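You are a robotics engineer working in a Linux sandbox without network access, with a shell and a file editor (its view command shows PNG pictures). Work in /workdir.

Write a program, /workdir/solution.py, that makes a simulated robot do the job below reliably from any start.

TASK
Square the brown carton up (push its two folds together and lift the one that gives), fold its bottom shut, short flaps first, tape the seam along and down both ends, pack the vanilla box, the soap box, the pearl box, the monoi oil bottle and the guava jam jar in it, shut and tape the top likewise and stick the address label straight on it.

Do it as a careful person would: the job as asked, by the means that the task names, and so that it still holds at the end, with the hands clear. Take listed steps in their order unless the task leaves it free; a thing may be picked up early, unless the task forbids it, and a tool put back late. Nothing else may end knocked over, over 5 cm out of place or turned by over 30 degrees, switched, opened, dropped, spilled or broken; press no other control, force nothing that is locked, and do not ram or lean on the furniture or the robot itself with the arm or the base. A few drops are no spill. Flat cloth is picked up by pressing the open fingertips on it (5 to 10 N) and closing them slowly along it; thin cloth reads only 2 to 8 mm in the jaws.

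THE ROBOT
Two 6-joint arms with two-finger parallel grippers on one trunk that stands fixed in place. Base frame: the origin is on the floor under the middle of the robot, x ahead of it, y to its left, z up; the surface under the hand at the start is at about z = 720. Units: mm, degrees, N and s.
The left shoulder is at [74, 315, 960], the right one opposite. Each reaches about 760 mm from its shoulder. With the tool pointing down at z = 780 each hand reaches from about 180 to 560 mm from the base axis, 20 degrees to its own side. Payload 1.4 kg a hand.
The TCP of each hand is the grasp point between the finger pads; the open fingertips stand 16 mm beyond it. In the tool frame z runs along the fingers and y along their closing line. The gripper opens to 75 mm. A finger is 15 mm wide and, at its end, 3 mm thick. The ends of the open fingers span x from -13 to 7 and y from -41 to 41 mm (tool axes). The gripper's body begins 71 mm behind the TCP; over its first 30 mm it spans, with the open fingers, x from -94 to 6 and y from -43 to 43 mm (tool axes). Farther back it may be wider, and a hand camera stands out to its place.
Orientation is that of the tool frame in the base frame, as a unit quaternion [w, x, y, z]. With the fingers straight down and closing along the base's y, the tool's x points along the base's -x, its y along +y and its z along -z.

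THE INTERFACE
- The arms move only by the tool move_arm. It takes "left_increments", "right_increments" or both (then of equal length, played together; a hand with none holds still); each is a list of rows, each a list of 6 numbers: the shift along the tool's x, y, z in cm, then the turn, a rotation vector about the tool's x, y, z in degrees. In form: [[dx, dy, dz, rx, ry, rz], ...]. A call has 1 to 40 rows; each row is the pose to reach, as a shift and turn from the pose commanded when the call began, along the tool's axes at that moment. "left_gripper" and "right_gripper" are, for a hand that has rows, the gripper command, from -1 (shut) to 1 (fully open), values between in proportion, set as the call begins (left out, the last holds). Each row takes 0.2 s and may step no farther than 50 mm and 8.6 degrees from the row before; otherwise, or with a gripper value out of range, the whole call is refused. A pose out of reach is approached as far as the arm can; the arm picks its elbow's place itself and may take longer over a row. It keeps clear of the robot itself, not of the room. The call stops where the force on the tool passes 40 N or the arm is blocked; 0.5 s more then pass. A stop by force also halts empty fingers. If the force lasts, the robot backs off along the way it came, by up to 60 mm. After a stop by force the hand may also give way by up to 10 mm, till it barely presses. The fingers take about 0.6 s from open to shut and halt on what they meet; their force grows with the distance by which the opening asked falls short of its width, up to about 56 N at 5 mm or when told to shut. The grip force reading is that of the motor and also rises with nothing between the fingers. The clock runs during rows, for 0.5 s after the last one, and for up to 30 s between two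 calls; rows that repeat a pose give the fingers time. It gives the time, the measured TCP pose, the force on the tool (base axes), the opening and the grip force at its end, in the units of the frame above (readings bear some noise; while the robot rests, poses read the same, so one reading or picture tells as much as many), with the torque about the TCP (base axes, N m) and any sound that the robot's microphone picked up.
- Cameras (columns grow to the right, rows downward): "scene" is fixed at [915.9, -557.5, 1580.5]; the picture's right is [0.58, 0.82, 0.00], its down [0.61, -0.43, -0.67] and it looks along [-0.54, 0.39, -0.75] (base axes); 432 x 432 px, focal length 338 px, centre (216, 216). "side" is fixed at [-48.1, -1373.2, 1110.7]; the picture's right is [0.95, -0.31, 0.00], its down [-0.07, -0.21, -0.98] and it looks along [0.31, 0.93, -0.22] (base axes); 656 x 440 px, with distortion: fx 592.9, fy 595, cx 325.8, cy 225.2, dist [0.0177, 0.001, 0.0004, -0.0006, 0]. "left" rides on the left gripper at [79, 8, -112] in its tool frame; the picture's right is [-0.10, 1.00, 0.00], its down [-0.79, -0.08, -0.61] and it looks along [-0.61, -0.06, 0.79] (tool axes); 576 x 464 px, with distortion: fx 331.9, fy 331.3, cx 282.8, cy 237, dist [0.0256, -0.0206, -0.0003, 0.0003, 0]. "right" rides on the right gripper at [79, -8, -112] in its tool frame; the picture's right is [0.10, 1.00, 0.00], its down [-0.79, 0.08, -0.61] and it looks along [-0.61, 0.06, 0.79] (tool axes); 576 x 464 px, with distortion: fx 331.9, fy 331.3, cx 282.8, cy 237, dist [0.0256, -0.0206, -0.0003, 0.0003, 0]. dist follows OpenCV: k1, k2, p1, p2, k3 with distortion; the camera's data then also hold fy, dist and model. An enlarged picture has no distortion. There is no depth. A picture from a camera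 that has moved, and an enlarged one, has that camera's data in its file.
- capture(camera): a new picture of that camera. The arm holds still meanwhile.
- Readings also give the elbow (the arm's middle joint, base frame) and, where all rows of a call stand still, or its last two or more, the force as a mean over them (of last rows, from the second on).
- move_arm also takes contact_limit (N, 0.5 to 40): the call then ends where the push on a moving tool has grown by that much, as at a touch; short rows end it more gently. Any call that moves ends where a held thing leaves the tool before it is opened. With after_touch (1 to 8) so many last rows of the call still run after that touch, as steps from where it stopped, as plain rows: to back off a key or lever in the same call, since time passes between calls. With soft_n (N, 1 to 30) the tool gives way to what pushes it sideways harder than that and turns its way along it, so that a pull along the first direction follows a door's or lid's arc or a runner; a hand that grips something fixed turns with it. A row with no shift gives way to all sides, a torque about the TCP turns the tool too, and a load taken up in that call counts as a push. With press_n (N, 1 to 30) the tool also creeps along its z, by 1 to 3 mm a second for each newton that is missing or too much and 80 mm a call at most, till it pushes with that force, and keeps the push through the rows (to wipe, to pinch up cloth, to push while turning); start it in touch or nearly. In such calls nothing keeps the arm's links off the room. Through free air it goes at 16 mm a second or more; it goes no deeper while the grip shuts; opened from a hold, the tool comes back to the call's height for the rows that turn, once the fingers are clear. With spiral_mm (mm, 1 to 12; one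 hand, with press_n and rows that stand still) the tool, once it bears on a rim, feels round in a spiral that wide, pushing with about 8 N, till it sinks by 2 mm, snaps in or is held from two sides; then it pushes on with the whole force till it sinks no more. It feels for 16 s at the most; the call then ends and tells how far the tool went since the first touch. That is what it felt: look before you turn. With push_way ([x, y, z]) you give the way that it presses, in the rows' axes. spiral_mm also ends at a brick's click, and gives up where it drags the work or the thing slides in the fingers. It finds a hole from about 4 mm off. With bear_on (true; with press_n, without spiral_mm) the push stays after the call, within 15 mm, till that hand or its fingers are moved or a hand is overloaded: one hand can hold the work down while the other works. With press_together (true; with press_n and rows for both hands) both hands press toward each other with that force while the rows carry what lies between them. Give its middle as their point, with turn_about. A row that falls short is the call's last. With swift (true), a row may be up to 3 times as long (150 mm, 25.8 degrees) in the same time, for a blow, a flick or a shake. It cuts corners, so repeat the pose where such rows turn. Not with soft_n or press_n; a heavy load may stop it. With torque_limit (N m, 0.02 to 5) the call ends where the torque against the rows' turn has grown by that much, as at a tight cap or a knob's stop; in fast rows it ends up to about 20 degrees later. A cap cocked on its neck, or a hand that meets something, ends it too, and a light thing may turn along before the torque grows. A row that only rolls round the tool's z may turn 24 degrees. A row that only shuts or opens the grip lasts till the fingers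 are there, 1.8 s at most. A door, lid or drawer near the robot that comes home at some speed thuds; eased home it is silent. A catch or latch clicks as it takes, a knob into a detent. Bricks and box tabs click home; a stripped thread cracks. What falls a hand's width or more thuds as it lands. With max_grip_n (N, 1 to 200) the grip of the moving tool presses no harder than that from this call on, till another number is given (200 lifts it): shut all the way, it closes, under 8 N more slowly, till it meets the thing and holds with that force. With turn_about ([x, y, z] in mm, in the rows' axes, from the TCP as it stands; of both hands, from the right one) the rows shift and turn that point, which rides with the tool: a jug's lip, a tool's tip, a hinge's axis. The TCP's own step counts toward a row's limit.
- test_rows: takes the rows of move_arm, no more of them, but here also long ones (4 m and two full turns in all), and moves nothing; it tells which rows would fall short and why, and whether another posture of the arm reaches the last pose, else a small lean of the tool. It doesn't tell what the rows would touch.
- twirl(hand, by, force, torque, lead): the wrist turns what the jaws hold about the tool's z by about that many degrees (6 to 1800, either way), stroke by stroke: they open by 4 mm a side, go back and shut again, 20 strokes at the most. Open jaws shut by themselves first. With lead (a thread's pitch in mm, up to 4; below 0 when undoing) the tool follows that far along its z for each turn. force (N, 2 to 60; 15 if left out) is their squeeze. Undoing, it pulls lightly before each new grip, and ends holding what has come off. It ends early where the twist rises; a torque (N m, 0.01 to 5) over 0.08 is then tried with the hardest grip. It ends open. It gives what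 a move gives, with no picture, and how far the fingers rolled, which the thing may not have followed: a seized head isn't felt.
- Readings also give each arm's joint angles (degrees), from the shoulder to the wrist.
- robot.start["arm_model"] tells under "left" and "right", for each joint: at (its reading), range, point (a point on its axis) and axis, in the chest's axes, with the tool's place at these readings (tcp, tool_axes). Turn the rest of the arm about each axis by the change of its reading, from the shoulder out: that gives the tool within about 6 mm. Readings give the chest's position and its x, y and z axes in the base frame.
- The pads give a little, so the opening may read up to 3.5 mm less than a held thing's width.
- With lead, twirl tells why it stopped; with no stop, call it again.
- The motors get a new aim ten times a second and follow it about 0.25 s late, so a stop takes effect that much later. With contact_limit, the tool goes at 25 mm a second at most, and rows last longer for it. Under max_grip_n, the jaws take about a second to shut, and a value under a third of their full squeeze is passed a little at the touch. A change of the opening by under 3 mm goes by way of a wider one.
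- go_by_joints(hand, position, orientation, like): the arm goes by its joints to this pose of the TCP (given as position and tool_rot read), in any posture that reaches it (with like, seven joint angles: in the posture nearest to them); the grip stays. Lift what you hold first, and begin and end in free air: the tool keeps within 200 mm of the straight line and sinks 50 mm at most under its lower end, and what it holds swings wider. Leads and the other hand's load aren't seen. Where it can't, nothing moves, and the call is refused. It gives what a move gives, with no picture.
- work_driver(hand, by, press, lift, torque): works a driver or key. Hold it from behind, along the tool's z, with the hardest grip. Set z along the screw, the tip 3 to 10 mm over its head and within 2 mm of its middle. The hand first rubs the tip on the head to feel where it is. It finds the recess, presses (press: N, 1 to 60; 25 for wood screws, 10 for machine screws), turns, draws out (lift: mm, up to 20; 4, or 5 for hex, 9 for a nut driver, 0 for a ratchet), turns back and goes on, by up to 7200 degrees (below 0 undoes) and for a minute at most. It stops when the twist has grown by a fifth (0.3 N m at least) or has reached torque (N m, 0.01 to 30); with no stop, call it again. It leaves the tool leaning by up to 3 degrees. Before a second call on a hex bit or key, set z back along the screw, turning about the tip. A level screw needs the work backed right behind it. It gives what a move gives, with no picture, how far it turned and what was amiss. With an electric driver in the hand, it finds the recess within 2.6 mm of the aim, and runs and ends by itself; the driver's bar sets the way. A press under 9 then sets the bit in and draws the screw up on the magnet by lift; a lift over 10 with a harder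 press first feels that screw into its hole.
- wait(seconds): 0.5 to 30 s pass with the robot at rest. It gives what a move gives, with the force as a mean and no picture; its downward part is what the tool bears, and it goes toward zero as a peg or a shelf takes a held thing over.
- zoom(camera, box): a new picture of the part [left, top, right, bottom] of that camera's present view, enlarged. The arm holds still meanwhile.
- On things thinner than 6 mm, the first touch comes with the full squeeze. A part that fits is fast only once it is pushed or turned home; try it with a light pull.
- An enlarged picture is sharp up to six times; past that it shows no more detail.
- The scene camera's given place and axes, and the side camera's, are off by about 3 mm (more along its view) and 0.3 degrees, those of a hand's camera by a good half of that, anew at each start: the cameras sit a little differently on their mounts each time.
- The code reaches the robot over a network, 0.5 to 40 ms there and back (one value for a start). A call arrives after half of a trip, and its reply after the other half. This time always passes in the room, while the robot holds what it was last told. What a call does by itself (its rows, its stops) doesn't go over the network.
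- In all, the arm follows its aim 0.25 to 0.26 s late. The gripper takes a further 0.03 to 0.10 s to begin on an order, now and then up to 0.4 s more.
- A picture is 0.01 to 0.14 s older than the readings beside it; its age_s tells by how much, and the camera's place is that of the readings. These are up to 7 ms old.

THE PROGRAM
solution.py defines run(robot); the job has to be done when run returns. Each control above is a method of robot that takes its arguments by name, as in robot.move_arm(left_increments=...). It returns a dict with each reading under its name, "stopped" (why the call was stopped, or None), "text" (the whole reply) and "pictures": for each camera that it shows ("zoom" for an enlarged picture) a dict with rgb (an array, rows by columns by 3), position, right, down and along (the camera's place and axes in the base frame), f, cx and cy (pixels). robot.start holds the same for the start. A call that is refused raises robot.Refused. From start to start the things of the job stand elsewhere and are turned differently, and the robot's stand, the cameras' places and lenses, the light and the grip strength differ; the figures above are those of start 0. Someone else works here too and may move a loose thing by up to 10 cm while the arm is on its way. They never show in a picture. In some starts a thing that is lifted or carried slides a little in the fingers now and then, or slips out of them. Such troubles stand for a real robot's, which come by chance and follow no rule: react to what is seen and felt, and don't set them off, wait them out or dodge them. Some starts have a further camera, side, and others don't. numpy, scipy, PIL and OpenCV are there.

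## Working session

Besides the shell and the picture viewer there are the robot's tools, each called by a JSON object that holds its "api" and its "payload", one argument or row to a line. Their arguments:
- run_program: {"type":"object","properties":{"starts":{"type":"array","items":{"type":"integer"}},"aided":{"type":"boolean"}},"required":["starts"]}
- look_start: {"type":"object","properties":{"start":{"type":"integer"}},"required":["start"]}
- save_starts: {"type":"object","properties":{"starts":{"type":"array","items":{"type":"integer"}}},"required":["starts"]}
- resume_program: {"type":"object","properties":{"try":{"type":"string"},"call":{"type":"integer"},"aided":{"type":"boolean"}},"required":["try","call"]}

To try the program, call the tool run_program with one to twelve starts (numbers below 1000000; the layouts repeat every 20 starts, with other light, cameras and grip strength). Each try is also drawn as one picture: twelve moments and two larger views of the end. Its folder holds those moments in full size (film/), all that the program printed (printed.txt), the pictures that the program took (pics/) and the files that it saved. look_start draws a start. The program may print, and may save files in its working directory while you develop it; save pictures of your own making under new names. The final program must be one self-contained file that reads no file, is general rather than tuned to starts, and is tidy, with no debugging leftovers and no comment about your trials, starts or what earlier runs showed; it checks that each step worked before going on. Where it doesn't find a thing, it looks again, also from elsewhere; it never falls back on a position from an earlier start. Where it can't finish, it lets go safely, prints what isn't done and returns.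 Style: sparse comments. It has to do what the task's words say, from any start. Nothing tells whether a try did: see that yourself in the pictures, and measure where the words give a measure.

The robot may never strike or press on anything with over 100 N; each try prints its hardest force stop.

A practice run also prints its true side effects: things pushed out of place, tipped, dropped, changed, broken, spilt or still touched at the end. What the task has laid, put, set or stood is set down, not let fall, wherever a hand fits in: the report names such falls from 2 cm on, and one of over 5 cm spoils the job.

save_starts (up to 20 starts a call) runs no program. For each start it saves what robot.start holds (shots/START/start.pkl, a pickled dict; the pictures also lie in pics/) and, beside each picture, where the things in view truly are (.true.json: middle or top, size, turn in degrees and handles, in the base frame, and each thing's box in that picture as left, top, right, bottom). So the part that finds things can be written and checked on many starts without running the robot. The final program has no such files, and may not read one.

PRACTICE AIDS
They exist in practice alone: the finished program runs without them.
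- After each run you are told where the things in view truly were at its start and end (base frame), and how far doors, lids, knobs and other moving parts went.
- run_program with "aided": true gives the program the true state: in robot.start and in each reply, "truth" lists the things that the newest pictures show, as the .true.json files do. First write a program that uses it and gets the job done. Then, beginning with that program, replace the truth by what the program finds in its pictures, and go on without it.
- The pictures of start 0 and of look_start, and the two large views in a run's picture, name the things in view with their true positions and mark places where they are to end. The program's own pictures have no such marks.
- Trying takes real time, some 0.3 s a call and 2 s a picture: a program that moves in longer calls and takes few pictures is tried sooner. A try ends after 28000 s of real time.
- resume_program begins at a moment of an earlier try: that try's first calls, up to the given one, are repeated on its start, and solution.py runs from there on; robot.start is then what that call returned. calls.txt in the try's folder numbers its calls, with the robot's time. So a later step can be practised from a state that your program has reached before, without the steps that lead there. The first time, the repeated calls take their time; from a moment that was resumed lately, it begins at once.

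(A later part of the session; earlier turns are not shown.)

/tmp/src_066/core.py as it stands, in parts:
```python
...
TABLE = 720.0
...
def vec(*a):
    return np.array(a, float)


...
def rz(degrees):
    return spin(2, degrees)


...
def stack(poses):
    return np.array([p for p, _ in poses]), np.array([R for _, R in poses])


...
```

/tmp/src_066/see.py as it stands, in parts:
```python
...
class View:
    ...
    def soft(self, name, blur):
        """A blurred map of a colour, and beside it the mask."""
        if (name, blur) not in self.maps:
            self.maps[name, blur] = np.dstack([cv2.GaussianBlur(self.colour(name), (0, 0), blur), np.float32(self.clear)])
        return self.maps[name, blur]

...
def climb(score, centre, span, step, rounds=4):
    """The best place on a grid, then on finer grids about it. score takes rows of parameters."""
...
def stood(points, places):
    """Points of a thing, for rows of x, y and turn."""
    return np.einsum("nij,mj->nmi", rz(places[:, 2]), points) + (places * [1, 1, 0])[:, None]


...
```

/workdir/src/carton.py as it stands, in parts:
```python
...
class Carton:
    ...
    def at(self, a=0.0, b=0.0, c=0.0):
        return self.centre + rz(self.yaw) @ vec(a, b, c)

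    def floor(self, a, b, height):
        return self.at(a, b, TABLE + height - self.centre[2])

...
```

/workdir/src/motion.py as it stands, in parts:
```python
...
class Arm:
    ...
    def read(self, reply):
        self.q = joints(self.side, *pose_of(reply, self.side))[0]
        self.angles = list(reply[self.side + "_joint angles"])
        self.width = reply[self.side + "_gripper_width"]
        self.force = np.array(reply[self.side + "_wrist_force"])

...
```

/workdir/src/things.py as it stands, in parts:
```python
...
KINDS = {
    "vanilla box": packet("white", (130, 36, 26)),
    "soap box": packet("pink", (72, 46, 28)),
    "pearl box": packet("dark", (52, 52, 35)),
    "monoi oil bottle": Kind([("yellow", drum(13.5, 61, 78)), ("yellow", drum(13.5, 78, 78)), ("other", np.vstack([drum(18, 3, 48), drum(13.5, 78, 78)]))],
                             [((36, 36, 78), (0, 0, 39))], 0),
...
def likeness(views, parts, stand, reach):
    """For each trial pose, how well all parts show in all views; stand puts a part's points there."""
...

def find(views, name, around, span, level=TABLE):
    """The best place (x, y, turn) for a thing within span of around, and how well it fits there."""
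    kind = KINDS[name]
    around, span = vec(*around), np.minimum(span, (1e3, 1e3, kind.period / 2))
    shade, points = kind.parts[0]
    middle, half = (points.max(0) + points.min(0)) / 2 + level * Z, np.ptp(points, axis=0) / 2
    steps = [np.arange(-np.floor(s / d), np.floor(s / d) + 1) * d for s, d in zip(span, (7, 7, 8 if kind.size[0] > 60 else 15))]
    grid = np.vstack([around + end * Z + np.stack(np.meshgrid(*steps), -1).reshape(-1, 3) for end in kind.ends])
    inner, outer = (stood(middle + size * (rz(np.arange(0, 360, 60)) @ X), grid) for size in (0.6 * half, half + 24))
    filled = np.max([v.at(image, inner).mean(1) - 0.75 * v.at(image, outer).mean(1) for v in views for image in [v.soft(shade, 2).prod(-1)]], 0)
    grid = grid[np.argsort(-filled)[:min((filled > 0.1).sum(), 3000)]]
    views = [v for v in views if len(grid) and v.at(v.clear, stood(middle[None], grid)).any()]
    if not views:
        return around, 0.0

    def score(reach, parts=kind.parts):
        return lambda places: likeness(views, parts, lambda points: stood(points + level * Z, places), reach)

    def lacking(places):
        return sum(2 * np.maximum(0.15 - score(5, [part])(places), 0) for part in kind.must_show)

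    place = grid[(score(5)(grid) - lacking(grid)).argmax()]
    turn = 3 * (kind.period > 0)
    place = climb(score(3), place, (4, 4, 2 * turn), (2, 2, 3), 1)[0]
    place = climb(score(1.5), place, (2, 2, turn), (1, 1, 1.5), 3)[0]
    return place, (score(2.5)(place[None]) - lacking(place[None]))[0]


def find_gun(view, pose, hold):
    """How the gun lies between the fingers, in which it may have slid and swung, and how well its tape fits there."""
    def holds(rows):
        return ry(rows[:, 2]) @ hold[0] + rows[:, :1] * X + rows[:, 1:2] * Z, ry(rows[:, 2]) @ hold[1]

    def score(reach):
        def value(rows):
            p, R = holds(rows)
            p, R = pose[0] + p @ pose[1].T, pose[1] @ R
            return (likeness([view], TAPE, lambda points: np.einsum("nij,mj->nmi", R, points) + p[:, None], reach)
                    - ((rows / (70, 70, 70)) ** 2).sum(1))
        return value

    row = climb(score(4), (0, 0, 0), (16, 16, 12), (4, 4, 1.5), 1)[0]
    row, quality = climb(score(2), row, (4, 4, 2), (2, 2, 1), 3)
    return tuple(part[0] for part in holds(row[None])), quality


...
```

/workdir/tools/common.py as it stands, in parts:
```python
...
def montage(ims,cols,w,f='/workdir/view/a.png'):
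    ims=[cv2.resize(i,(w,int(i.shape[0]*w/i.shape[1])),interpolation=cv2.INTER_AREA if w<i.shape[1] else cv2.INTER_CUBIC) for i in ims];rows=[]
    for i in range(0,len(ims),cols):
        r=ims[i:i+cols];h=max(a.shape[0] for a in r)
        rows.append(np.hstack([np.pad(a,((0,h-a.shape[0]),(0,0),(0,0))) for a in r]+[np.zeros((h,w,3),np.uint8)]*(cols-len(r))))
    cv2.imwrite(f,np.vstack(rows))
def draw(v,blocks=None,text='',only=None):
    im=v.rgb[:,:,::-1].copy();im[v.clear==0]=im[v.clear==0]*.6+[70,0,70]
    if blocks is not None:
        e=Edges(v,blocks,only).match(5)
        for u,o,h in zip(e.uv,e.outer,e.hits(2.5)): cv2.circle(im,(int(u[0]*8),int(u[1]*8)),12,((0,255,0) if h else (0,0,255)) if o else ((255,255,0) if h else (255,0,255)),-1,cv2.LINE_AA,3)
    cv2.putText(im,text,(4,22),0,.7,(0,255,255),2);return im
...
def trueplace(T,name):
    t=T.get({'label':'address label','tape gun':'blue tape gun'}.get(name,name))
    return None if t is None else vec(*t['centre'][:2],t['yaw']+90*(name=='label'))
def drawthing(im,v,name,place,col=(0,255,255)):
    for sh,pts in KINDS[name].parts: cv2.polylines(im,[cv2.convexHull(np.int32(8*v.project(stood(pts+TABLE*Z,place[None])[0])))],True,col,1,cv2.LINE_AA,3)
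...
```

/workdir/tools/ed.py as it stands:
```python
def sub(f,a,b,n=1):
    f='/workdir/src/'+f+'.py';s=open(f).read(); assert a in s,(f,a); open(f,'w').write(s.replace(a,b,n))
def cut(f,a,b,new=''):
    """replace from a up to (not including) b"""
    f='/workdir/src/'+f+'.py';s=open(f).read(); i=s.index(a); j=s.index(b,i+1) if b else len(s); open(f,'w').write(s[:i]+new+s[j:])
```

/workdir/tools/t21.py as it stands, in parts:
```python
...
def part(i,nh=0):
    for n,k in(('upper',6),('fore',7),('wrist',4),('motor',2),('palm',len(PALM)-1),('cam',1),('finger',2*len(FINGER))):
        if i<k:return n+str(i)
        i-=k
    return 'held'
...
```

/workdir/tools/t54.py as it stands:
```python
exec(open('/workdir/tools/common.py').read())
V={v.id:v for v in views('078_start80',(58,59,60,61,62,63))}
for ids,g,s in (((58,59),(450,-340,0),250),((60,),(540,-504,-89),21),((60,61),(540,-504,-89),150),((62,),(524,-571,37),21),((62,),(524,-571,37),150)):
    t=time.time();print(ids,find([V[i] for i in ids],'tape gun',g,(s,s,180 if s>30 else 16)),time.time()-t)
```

```bash
cd /workdir && cat > /tmp/e.py <<'EOF'
exec(open('tools/ed.py').read())
cut('things','def find(views','def find_gun','''def find(views, name, around, span, level=TABLE):
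    """The best place (x, y, turn) for a thing within span of around, and how well it fits there.

    The search turns the thing about the middle of its first part.
    """
    kind = KINDS[name]
    shade, points = kind.parts[0]
    middle, half = (points.max(0) + points.min(0)) / 2, np.ptp(points, axis=0) / 2
    pivot, span = middle * [1, 1, 0], np.minimum(span, (1e3, 1e3, kind.period / 2))
    middle = middle - pivot + level * Z
    steps = [np.arange(-np.floor(s / d), np.floor(s / d) + 1) * d for s, d in zip(span, (7, 7, 8 if kind.size[0] > 60 else 15))]
    grid = np.stack(np.meshgrid(*steps), -1).reshape(-1, 3)
    grid = np.vstack([grid + around + end * Z + rz(around[2] + end) @ pivot for end in kind.ends])
    inner, outer = (stood(middle + size * (rz(np.arange(0, 360, 60)) @ X), grid) for size in (0.6 * half, half + 24))
    filled = np.max([v.at(image, inner).mean(1) - 0.75 * v.at(image, outer).mean(1) for v in views for image in [v.soft(shade, 2).prod(-1)]], 0)
    grid = grid[np.argsort(-filled)[:min((filled > 0.1).sum(), 3000)]]
    views = [v for v in views if len(grid) and v.at(v.clear, stood(middle[None], grid)).any()]
    if not views:
        return vec(*around), 0.0

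    def score(reach):
        def value(places):
            def stand(points):
                return stood(points - pivot + level * Z, places)

            lacking = sum(np.maximum(0.15 - likeness(views, [part], stand, 5), 0) for part in kind.must_show)
            return likeness(views, kind.parts, stand, reach) - 2 * lacking
        return value

    place = grid[score(5)(grid).argmax()]
    turn = 3 * (kind.period > 0)
    place = climb(score(3), place, (4, 4, 3 * turn), (2, 2, 3), 1)[0]
    place = climb(score(1.5), place, (2, 2, turn), (1, 1, 1.5), 3)[0]
    return place - rz(place[2]) @ pivot, score(2.5)(place[None])[0]


''')
EOF
cp src/things.py /tmp/things_old.py; python3 /tmp/e.py; python3 tools/t54.py; python3 tools/t44.py | cut -c1-400
```

```text
(58, 59) (array([ 519.1, -518. ,  -50.6]), np.float64(0.4977758664006474)) 2.7209689617156982
(60,) (array([ 551.4, -503.9, -108.2]), np.float64(0.047723364208439256)) 0.3504183292388916
(60, 61) (array([ 514.8, -524.3,  -40.8]), np.float64(0.3268900496464888)) 1.5331950187683105
(62,) (array([ 528.2, -572.7,   42. ]), np.float64(0.20982073653034367)) 0.2940058708190918
(62,) (array([ 520.5, -517.7,  -51. ]), np.float64(0.5541009222084752)) 0.9907662868499756
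vanilla box 56 err med 5.3 p90 21.3 q p10 0.33 med 0.60 1.01s 24:66 e10/0 q0.55 27:68 e10/1 q0.50 31:59 e13/0 q0.64 41:71 e7/0 q0.43 43:24 e8/0 q0.52 43:23 e7/0 q0.70 44:25 e1/1 q0.36 44:62 e16/1 q0.33 51:25 e7/0 q0.66 51:59 e9/0 q0.65 63:66 e111/0 q0.41 63:66 e3/0 q0.36 63:68 e100/5 q0.26 63:68 e0/0 q0.24 63:69 e25/0 q0.34 63:70 e159/0 q0.34 63:71 e169/0 q0.31 63:72 e142/0 q0.27 63:73 e13/0 q0.30
soap box 30 err med 2.4 p90 5.5 q p10 0.44 med 0.56 1.07s 23:21 e9/0 q0.44
pearl box 83 err med 2.2 p90 4.7 q p10 0.36 med 0.46 0.71s 31:75 e0/1 q0.35 31:87 e2/0 q0.35 51:73 e3/6 q0.34 51:74 e2/5 q0.39 51:77 e1/7 q0.32 51:81 e1/6 q0.34 51:85 e3/6 q0.33 51:89 e3/7 q0.31 51:90 e2/5 q0.39 66:91 e5/0 q0.36
monoi oil bottle 24 err med 2.5 p90 4.3 q p10 0.52 med 0.64 0.41s 
guava jam jar 26 err med 2.6 p90 5.0 q p10 0.42 med 0.46 0.51s 23:21 e9/0 q0.41
label 22 err med 3.1 p90 7.0 q p10 0.45 med 0.54 1.50s 23:21 e8/1 q0.42 24:21 e7/0 q0.45 27:21 e5/11 q0.26 66:137 e7/0 q0.54
tape gun 50 err med 4.0 p90 7.7 q p10 0.48 med 0.55 1.65s 29:50 e7/1 q0.49 31:47 e8/0 q0.58 31:122 e12/1 q0.53 31:143 e8/1 q0.58 31:144 e10/1 q0.59 31:158 e7/1 q0.57 44:50 e7/1 q0.51 47:54 e7/1 q0.54 71:46 e11/0 q0.55
```

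```bash
cd /workdir && grep -n "vanilla\|vani" runs/076_start63/log.txt | cut -c1-150 | head -30; cat > tools/t53.py <<'EOF'
exec(open('/workdir/tools/common.py').read())
ims=[]
for v in views('076_start63',(66,67,68,69,70,71)):
    im=draw(v); drawthing(im,v,'vanilla box',trueplace(v.T,'vanilla box')); ims.append(im)
montage(ims,3,500)
EOF
python3 tools/t53.py
```

```text
3:m1 t1 home/travel l e0,-1,-1 F2,0,2  addr=700,337,795,-106,0 brow=491,6,722,-87,0 bbf=0 btf=0 fbf=0 i=0 lbf=0 rbf=0 rw=2 guav=427,403,753,-156,0 mon
35:  find vanilla box [ 699.9 -671.9    0.8] 0.16 v[24, 22, 23]
37:  find vanilla box [ 678.1 -660.1    0.9] 0.19 v[23, 25]
39:  find vanilla box [ 716.5 -657.7   -0.3] 0.20 v[25, 26]
41:  find vanilla box [ 694.1 -561.1   -3.9] 0.65 v[26, 27]
277:  find vanilla box [ 667.1 -562.5   -4.7] 0.48 v[65]
278:m275 t511 take_good/pick r e1,-3,3 F-4,2,0  vani=772,-616,733,-5,0
291:  find vanilla box [ 667.1 -562.5   -4.7] 0.00 v[66]
292:  find vanilla box [ 772.3 -619.7   -4.3] 0.36 v[66, 67]
299:  find vanilla box [ 745.3 -611.6   -6.9] 0.28 v[68]
300:  find vanilla box [ 663.  -651.6   -0.7] 0.19 v[68, 69]
302:  find vanilla box [ 855.1 -648.4  -39.5] 0.11 v[69, 70]
305:  find vanilla box [ 727.2 -682.5   -1. ] 0.11 v[70, 71]
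307:  find vanilla box [ 639.8 -682.7   -1.6] 0.11 v[71, 72]
310:  find vanilla box [ 640.5 -682.7   -1.5] 0.10 v[72, 73]
312:  find vanilla box [ 769.1 -694.6   -1.3] 0.12 v[73, 74]
315:  find vanilla box [ 773.9 -694.4   -1.5] 0.12 v[74, 75]
330:sol.Trouble: not to be found: vanilla box
```

View /workdir/view/a.png

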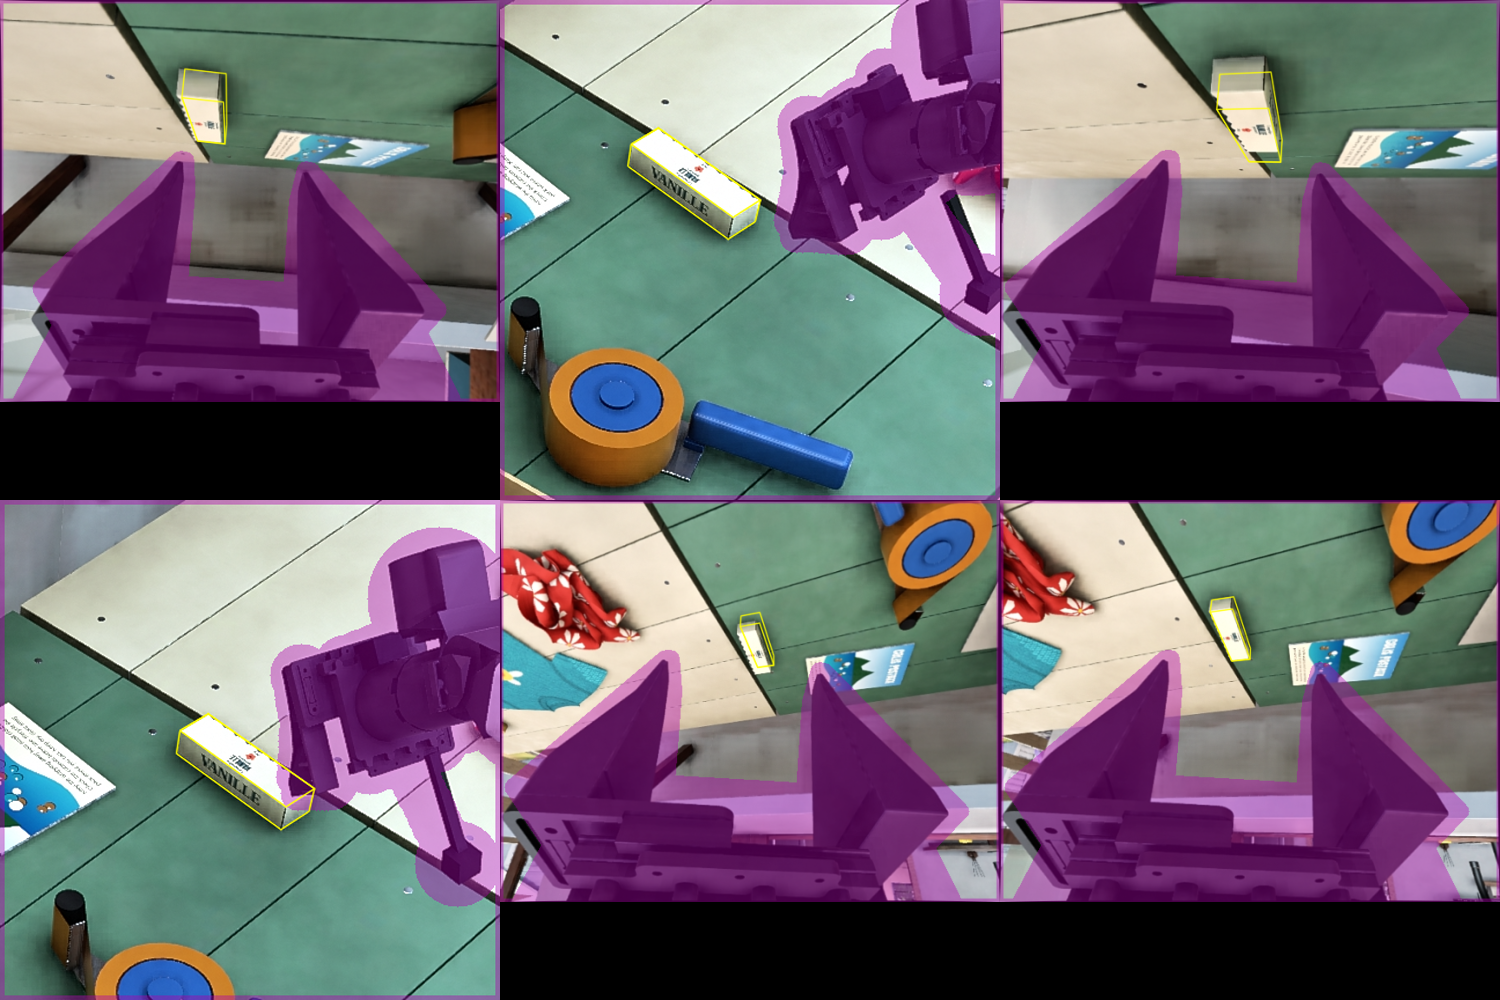

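```bash
cd /workdir && cat src/fold.py src/job.py
```

```text
# Squaring, turning and folding the carton

FORK = 24.0
CORNER = vec(7, 0, 16)
SQUARING = {"left": 0, "right": FORK}


def stop_pose(carton, along, pitch, out=0.0, up=0.0):
    """The shut fingertips on the table, against the left fold."""
    return tip(carton.floor(along, 125 + out, up), rz(carton.yaw) @ rx(-30) @ down(0, pitch), CORNER)


def fork_pose(carton, along, pitch, angle, out=0.0, up=0.0, lean=None):
    """The parted fingers astride the right fold, when the walls stand at this angle."""
    lean = lean or np.interp(angle, (15, 70, 90, 135), (10, 35, 40, 25))
    t, l = np.radians([max(angle, 1), lean])
    inner = min(FORK / np.cos(l), FORK * (np.sin(l) / np.tan(t) + np.cos(l)) - CARD * np.sin(t))
    point = carton.floor(along, inner - out - LENGTH / 2 - WIDTH * np.cos(t), 7 + WIDTH * np.sin(t) + up)
    return tip(point, rz(carton.yaw) @ rx(lean) @ down(0, pitch), CORNER + FORK / 2 * Y)


def slid(carton, a=0.0, b=0.0):
    return carton.moved(carton.place + rz(carton.yaw) @ vec(a, b, 0))


class Turn:
    """A way to take the carton between the fingertips of both hands, turn it end over end and set it down elsewhere.

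    A grip is the opening, how far the hand slants toward the wall, and its lean and its roll at the start and at the end.
    """

    def __init__(self, stance, yaw, half, heights, ahead, force, pairs):
        self.stance, self.yaw, self.half, self.heights, self.ahead, self.force, self.pairs = stance, yaw, half, heights, ahead, force, pairs
        self.drop = 7 * (stance == "legs")

    def hand(self, side, place, grip, height, part, gap=0.0):
        width, slant, leans, rolls = grip
        s, (middle, R) = SIGN[side], standing(place, TABLE + height)
        point = middle + R @ vec(self.ahead * part, s * (self.half + gap), 0)
        axes = R @ ry(-np.interp(part, (0, 1), leans)) @ rx(-s * slant) @ down() @ rz(-s * np.interp(part, (0, 1), rolls))
        return touching(point, axes, s * R[:, 1]) if width else tip(point, axes)

    def path(self, side, start, end, grip):
        low, high, last = self.heights
        return ([self.hand(side, start, grip, low + up, 0, gap) for up, gap in ((30, 35), (0, 15), (0, 0))]
                + [self.hand(side, start + (end - start) * u, grip, min(high, low + 50 + 150 * u), u) for u in np.linspace(0, 1, 7)]
                + [self.hand(side, end, grip, min(last + up, max(high, last + up * (gap > 0))), 1, gap) for up, gap in ((24, 0), (self.drop, 0), (self.drop, 20), (30, 50))])

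    def result(self, place):
        return Carton(place + self.yaw * Z, self.stance, 90.0)


# The open hand turns with the wall and keeps the tube from shearing; the shut one is its pivot
SPANNING = [(60, slant, (lean, lean - 90), (roll, roll)) for roll in (-90, 90) for slant in (58, 68) for lean in (55, 45, 65, 75)]
PIVOTING = [(0, slant, (lean, lean), (-20, -20)) for slant in (45, 35) for lean in (20, 35, 5)]
ROLLING = [(0, 55, (55 + lean, lean), (roll - 55, roll + 95)) for lean in (0, 10, 20, -10) for roll in (0, -12, -24)]
PUSHING = [(0, 50, (lean, lean), (0, 0)) for lean in (20, 30, 40, 10)]
FLIP = Turn("legs", 90, 123, (112, 199, 141), 25, 10, [(SPANNING, PIVOTING), (PIVOTING, SPANNING)])
OVER = Turn("upright", 0, 88, (126, 197, 70), 0, 6.5, [(ROLLING, ROLLING)])
SLIDE = Turn("upright", 0, 88, (62, 62, 62), 0, 7.5, [(PUSHING, PUSHING)])


LONG_REACH = 68


def flap_of(carton, side, short):
    return max((1, 3) if short else (0, 2), key=lambda k: SIGN[side] * carton.outward(k)[1])


def flap_pose(carton, side, short, option, angle, reach=None, gap=0.0):
    """The shut fingertips on the outer face of the flap on this hand's side; a reach below 0 is on its wall."""
    s, k, (lean, turn, along) = SIGN[side], flap_of(carton, side, short), option
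    ahead = heading(carton.outward(k)) - 90 * s
    if short:
        R = leaning(ahead, lean) @ down(ahead - s * (90 - turn), np.interp(angle, (0, 100, 150), (46, 46, 12)))
    else:
        R = rz(ahead) @ rx(-s * (28 + turn)) @ down(0, 25 + lean)
    reach = (66 if short else np.interp(angle, (45, 90), (LONG_REACH, 62))) if reach is None else reach
    point, normal = carton.on_flap(k, angle, reach, -s * along)
    return touching(point + (CARD / 2 + gap) * normal, R, normal)


def pinch_pose(carton, k, way, pitch, along, up=0.0):
    return carton.on_flap(k, carton.flaps[0, k], 68, along)[0] + up * Z, down(carton.yaw + way, pitch)


class Folder(Bench):
    def squaring_room(self, carton, along, left_pitch, right_pitch, shift):
        there = slid(carton, b=-shift)
        stops = [stop_pose(c, along, left_pitch, *at) for c, at in ((carton, (5, 60)), (carton, (5, 0)), (carton, ()), (there, (0, 14)))]
        forks = [fork_pose(c, along, right_pitch, *at) for c, at in ((carton, (carton.walls, 8, 60)), (carton, (carton.walls, 8)), (carton, (88,)), (there, (88,)))]
        yield self.room({"left": stops, "right": forks}, SQUARING)
        yield self.room({"right": [fork_pose(there, along, right_pitch, angle) for angle in (110, 135)]}, FORK, alone=True)
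        yield self.distance(block_balls(there.moved(walls=135).bulk(), 40), ("carton", "poster")) + 25

    def plan_squaring(self, carton):
        return self.choose(lambda *option: self.squaring_room(carton, *option), (0, -25, 25, -45), (0, 15, 30), (0, 15, 30),
                           (110,) if carton.walls < 5 else (0, 55, 110), cost=lambda a, l, r, shift: 0.04 * (abs(a) + l + r) + 0.01 * shift)

    def slide_flat(self, a, b):
        """Slides the flat carton along the table under the fingertips of both hands."""
        def poses(carton, up):
            return {side: tip(carton.floor(-10, across, 11 + up), down(carton.yaw - 15 * SIGN[side], 25), CORNER)
                    for side, across in (("left", 50), ("right", -210))}

        self.approach(lambda: (poses(self.carton, 80), None))
        self.move(**poses(self.carton, 0), speed=60)
        for arm in self.arm.values():
            arm.push = -8 * Z, TIP
        self.move(**poses(self.carton, 0), hold=1)
        self.note_carton(slid(self.carton, a, b))
        for arm in self.arm.values():
            arm.push = rz(self.carton.yaw) @ unit(vec(a, b, 0)) * 4 - 8 * Z, TIP
        self.move(**poses(self.carton, 0), speed=40, hold=1)
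        self.relax()
        self.move(**poses(self.carton, 80))
        self.see_carton()

    def make_room(self):
        """Slides the flat carton to where the hands can get at both of its folds."""
        def score(a, b):
            carton = slid(self.carton, a, b)
            yield self.free(carton) + 8
            yield self.plan_squaring(carton)[1]

        for _ in range(2):
            if self.carton.walls < 5 and self.plan_squaring(self.carton)[1] < 6:
                by, _ = self.choose(score, (0, -30, -60, 25), (0, -25, 25, -50, 50), cost=lambda a, b: 0.04 * np.hypot(a, b))
                if any(by):
                    self.slide_flat(*by)

    def raise_walls(self, squeeze):
        """Pushes the folds together, lifts the right one and holds the walls well past square till the creases have set."""
        def plan():
            self.make_room()
            along, left_pitch, right_pitch, _ = option = self.plan_squaring(self.carton)[0]
            return {"left": stop_pose(self.carton, along, left_pitch, 8, 90),
                    "right": fork_pose(self.carton, along, right_pitch, self.carton.walls, 8, 90)}, option

        def stop(*at):
            return stop_pose(carton, along, left_pitch, *at)

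        def fork(*at, **lean):
            return fork_pose(carton, along, right_pitch, *at, **lean)

        def lift(angle, inward, onward, *stop_at):
            force = rz(carton.yaw) @ rx(-angle) @ vec(0, inward, onward)
            self.right.push = force, TIP
            if not stop_at:
                return self.go("right", fork(angle), speed=60, hold=1)
            self.left.push = force * vec(-1, -1, 0) - Z * (stop_at[1] < 2), TIP
            self.move(stop(*stop_at), fork(angle), speed=60, hold=1)

        def closing():
            """By how much the hands are nearer to each other than they were told."""
            return (self.right.miss - self.left.miss) @ across

        def give_up():
            self.relax()
            self.move(*(shifted(arm.pose, 60 * Z + 15 * SIGN[side] * across) for side, arm in self.arm.items()))
            self.home()

        along, left_pitch, right_pitch, shift = self.approach(plan, SQUARING, loose=(12, 4, 4))
        carton, start, across = self.carton, self.carton.walls, rz(self.carton.yaw) @ Y
        self.move(stop(6, 20), fork(start, 8, 20))
        self.settle("left", "right")
        self.move(stop(3, -1), fork(start, 8, -6), speed=40)
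        self.move(stop(-1, 0), fork(start, -3, -6), speed=40)
        if start < 12:
            for force, up in ((5, -6), (10, -4), (10, 10), (squeeze - 4, 12), (squeeze, 12)):
                self.left.push, self.right.push = (-force * across - Z, TIP), (force * across, TIP)
                self.move(stop(0, 1), fork(start, 0, up), speed=40, hold=1)
                if closing() > 35:
                    return give_up()
        for angle, force in ((12, squeeze - 2), (25, 11), (45, 8), (65, 7), (88, 5)):
            if angle > min(start, 87):
                lift(angle, force, 2, 0, 1)
                if closing() > 55:
                    return give_up()
        if shift:
            lift(92, 2, 2, 0, 15)
            carton = slid(carton, b=-shift)
            inward = 0
            for _ in range(4):
                lift(92, 2, 2, -inward, 15)
                inward -= closing()
                if closing() > -8:
                    break
            p, R = self.left.pose
            carton = slid(carton, b=(p + R @ CORNER - carton.centre) @ across - 126)
        self.right.push = -6 * Z, TIP
        self.relax("left")
        self.move([stop(30, 40), stop(90, 190)], fork(94))
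        self.note_carton(carton.moved(walls=92.0))
        self.home("left")
        for angle, force in ((100, 6), (118, 4), (135, 3)):
            lift(angle, force, 2)
        self.wait(30)
        self.relax()
        self.go("right", [fork(angle, 0, 12, lean=30) for angle in (125, 110, 100, 90)] + [fork(90, 15, 40, lean=30)], speed=80)
        self.home("right")

    def square(self):
        for squeeze in (18, 21, 21, 24, 24):
            before = self.carton
            self.raise_walls(squeeze)
            self.see_carton(loose=(20, 4, 4), others=[before.moved(walls=angle) for angle in (2.0, 26.0)])
            if abs(self.carton.walls - 92) < 9:
                return
        raise Trouble("the carton does not stay square")

    def plan_turn(self, turn, place):
        """The grip of each hand for taking the carton there, and the room that leaves."""
        def best(side, grips):
            return self.choose(lambda grip: self.room({side: turn.path(side, self.carton.place, place, grip)}, grip[0], alone=True), grips, enough=25)

        plans = max(([best(side, grips) for side, grips in zip(SIGN, pair)] for pair in turn.pairs), key=lambda plans: min(room for _, room in plans))
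        return {side: plan[0][0] for side, plan in zip(SIGN, plans)}, min(room for _, room in plans)

    def turn_carton(self, turn, suits, *ranges):
        """Turns the carton with both hands and sets it down where it suits what comes next."""
        def score(*place):
            yield self.free(turn.result(vec(*place)))
            yield self.plan_turn(turn, vec(*place))[1] - 5
            yield from suits(turn.result(vec(*place)))

        def plan():
            place = vec(*self.choose(score, *ranges)[0])
            grips = self.plan_turn(turn, place)[0]
            widths.update({side: grip[0] for side, grip in grips.items()})
            return {side: turn.path(side, self.carton.place, place, grip)[0] for side, grip in grips.items()}, (place, grips)

        def follow(k, squeeze=0, **options):
            """The hands sag under the load, which each step makes up for; the squeeze magnifies a difference between them."""
            across = rz(np.interp(k, (3, 9), (start[2], place[2]))) @ Y
            for side, arm in self.arm.items():
                arm.push = (-SIGN[side] * squeeze * across + 0.7 * Z * (2 < k < 11), TIP) if squeeze else None
            # Coming back down at the end of a lift takes friction off the lead, which would else count as a blocked arm
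            ups = (10, 0) if turn is OVER and k in (3, 4) else (0,)
            moved = self.move(**{side: [shifted(path[k], trim[side] * (squeeze > 0) + up * Z) for up in ups] for side, path in paths.items()}, **options)
            misses = {side: arm.miss + trim[side] for side, arm in self.arm.items()}
            for side in SIGN if k > 2 else ():
                miss = 0.43 * misses[side] + 0.17 * misses[OTHER[side]]
                trim[side] = np.clip(trim[side] - miss + across * (miss @ across), -20, 20)
            return moved

        widths, trim = {}, {side: 0 * X for side in SIGN}
        place, grips = self.approach(plan, widths)
        start = self.carton.place
        paths = {side: turn.path(side, start, place, grip) for side, grip in grips.items()}
        lead = max(self.arm[side].lead(pose, (turn.force * Y, TIP)) for side, path in paths.items() for pose in path[2:12])
        force = turn.force * min(1, 72 / lead)
        follow(1)
        self.settle("left", "right")
        if (follow(2, speed=30) and follow(2, force, hold=2) and follow(3, force, speed=50)
                and all(follow(k, force, speed=70, turn=30) for k in range(4, 11)) and follow(11, force, speed=30, hold=1)):
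            follow(12, speed=60)
            follow(13)
        else:
            self.relax()
            self.move(**{side: shifted(arm.pose, vec(0, 70 * SIGN[side], 30)) for side, arm in self.arm.items()}, speed=60)
        self.note_carton(turn.result(place))

    def stand_up(self):
        """Stands the carton on its top flaps, bottom up."""
        for _ in range(3):
            before = self.carton
            self.turn_carton(FLIP, self.short_room, self.edge_range(390, 100), (0, 30, -30, 60, -60), (0, 10, -10))
            self.see_carton(loose=(8, 8, 4), others=[before])
            if self.carton.stance == "legs":
                return
        raise Trouble("the carton does not stand on its end")

    def edge_range(self, best, inset):
        """Distances from the robot at which the carton may stand, the better ones first."""
        return sorted(np.arange(max(self.edge + inset, 310), max(self.edge + 240, 470), 20), key=lambda x: abs(x - best))

    def flap_room(self, carton, side, short, option):
        k, panels = flap_of(carton, side, short), carton.blocks()
        path = [flap_pose(carton, side, short, option, angle) for angle in ((50, 90, 120, 145) if short else (50, 90))]
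        path += [flap_pose(carton, side, short, option, 0, reach, 25) for reach in (-8, 70)]
        return self.room({side: path}, alone=True, also=[panels[4 + (k + 1) % 4], panels[4 + (k + 3) % 4]] if short else ())

    def plan_flaps(self, carton, short):
        """For each hand how it is best held to fold its flap, and the room that leaves."""
        ranges = ((0, 10, 20), (0, 20), (0, -20, 20)) if short else ((0, 12, -12), (0, 10), (0, -30))
        plans = {side: self.choose(lambda *option: self.flap_room(carton, side, short, option), *ranges,
                                   cost=lambda lean, turn, along: 0.1 * (abs(lean) + turn + abs(along))) for side in SIGN}
        return {side: plan[0] for side, plan in plans.items()}, min(plan[1] for plan in plans.values())

    def short_room(self, carton):
        yield 40 - 2 * abs(wrap(carton.yaw - 90, 180))
        yield self.plan_flaps(carton.moved(flaps=carton.flaps * [[0], [1]]), True)[1]

    def come_to_flaps(self, short, reaches):
        """Brings the hands to their flaps, so far from the creases; gives the way each is held."""
        def poses(options, gap, up=0):
            angles = {side: self.carton.flaps[0, flap_of(self.carton, side, short)] for side in SIGN}
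            return {side: shifted(flap_pose(self.carton, side, short, options[side], angles[side], reach, gap), up * Z)
                    for side, reach in reaches.items()}

        def plan():
            options = self.plan_flaps(self.carton, short)[0]
            return poses(options, 45, 25), options

        options = self.approach(plan)
        self.move(**poses(options, 14), speed=80)
        self.settle("left", "right")
        self.move(**poses(options, 0), speed=40)
        return options

    def fold_short(self):
        """Folds both short flaps, then bends each well into the carton while the other is held, so that they stay down."""
        def press(**plans):
            for side, (angles, reach, force) in plans.items():
                self.arm[side].push = -force * self.carton.on_flap(flap_of(self.carton, side, True), angles[-1], 0)[1], TIP
            self.move(**{side: [flap_pose(self.carton, side, True, options[side], angle, reach) for angle in angles]
                         for side, (angles, reach, _) in plans.items()}, speed=80, hold=1)

        def rest(side):
            return self.carton.flaps[0, flap_of(self.carton, side, True)]

        for attempt in range(4):
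            options = self.come_to_flaps(True, {"left": 66, "right": 66})
            for angle in (15, 40, 65, 90):
                if angle > min(map(rest, SIGN)):
                    press(**{side: ([max(angle - k, rest(side)) for k in (10, 0)], 64, 4.5 * (angle > rest(side) + 10)) for side in SIGN})
            for side in SIGN:
                if rest(side) < 87:
                    press(**{side: ([100], 66, 3), OTHER[side]: ([104], 48, 5)})
                    press(**{side: ([115, 130, 145, 153 + 3 * attempt], 66, 3)})
                    self.wait(12)
                    press(**{side: ([130, 110], 60, 1)})
            self.relax()
            self.move(**{side: [flap_pose(self.carton, side, True, options[side], angle, 55, gap) for angle, gap in ((95, 8), (70, 25), (40, 55))]
                         for side in SIGN}, speed=80)
            self.carton.flaps[0, 1::2] = 92
            self.see_carton("left", "right", loose=(4, 20, 4))
            if rest("left") > 86.5 - 2 * attempt and rest("right") > 81 - 2 * attempt:
                return
        raise Trouble("the short flaps do not stay down")

    def drag_path(self, place, side, k, way, pitch, along):
        return [pinch_pose(self.carton.moved(self.carton.place + (place - self.carton.place) * u), k, way, pitch, along, up)
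                for u, up in ((0, 0), (0, 45), (0.25, 20), (0.5, 20), (0.75, 20), (1, 45), (1, 0))]

    def plan_drag(self, place):
        """The best way to take the carton there by a long flap."""
        ways = [way for way in (0, 180) if abs(wrap((self.carton.yaw + place[2]) / 2 + way)) < 110]
        return self.choose(lambda side, *option: self.room({side: self.drag_path(place, side, *option)}, 40, alone=True),
                           SIGN, (0, 2), ways, (30, 15, 45), (0, -50, 50), cost=lambda side, k, way, pitch, along: 0.05 * abs(pitch - 30) + 0.06 * abs(along))

    def drag(self, place, lift):
        def plan():
            side, *option = self.plan_drag(place)[0]
            self.home(OTHER[side])
            return {side: pinch_pose(self.carton, *option, 75)}, (side, option)

        side, option = self.approach(plan, 50)
        path = self.drag_path(place, side, *option)
        self.go(side, path[1])
        self.settle(side)
        self.go(side, path[0], speed=60)
        if self.grip(side, 0, 25) > 1:
            self.go(side, [shifted(path[0], lift * Z)] + [shifted(pose, (lift - 20) * Z) for pose in path[2:5]] + [shifted(path[6], lift * Z)], speed=70, turn=25)
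            self.go(side, shifted(path[6], -Z), speed=35, hold=1)
            self.note_carton(self.carton.moved(place))
        self.grip(side, 50)
        self.go(side, shifted(self.arm[side].aim, 55 * Z))
        self.see_carton(side)

    def step_toward(self, goal):
        """The goal, or a place on the way to it, to which the carton can be taken in one go."""
        def place(part, dx, dy):
            return self.carton.place + (goal - self.carton.place) * part + vec(dx, dy, 0)

        def score(*option):
            for u in (1, 0.75, 0.5, 0.25):
                yield self.free(self.carton.moved(self.carton.place + (place(*option) - self.carton.place) * u)) + 6
            yield self.plan_drag(place(*option))[1]

        parts = (1, 0.5) if abs(goal[2] - self.carton.yaw) < 100 else (0.5,)
        return place(*self.choose(score, parts, (0, -30, 30), (0, -50, 50), enough=8, cost=lambda part, dx, dy: 6 * (1 - part) + 0.2 * np.hypot(dx, dy) * part ** 2)[0])

    def bring(self, suits, *ranges, lift=15, enough=12):
        """Moves the open carton till it stands where it suits what comes next."""
        def score(*place):
            yield self.free(self.carton.moved(place)) + enough - 12
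            yield from suits(self.carton.moved(place))

        goal, room = self.choose(score, *ranges, enough=enough)
        for attempt in range(6):
            if all(part > min(room, enough) * (0.75 - 0.1 * attempt) - 1 for part in suits(self.carton)) or offset(self.carton.place, vec(*goal)) < 8:
                return
            self.drag(self.step_toward(vec(*goal)), lift)
        raise Trouble("the carton cannot be brought to its place")


STAGES = (
    ("squaring the carton", ("survey", "square")),
    ("folding its bottom shut", ("stand_up", "fold_short")),
    ("taping the bottom", ("to_taping", "seal")),
    ("packing", ("turn_over", "pack_all")),
    ("shutting the top", ("to_short", "fold_short")),
    ("taping the top", ("to_taping", "seal")),
    ("labelling", ("to_label", "label")),
)


def run(robot):
    packer = Packer(robot)
    for k, (_, steps) in enumerate(STAGES):
        try:
            for step in steps:
                getattr(packer, step)()
        except (Trouble, robot.Refused) as trouble:
            print("Stopped: %s. Not done: %s." % (trouble, ", ".join(what for what, _ in STAGES[k:])))
            try:
                packer.give_up()
            except (Trouble, robot.Refused) as trouble:
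                print("The hands are not clear: %s." % trouble)
            return
    print("The parcel is packed, taped and labelled.")
```

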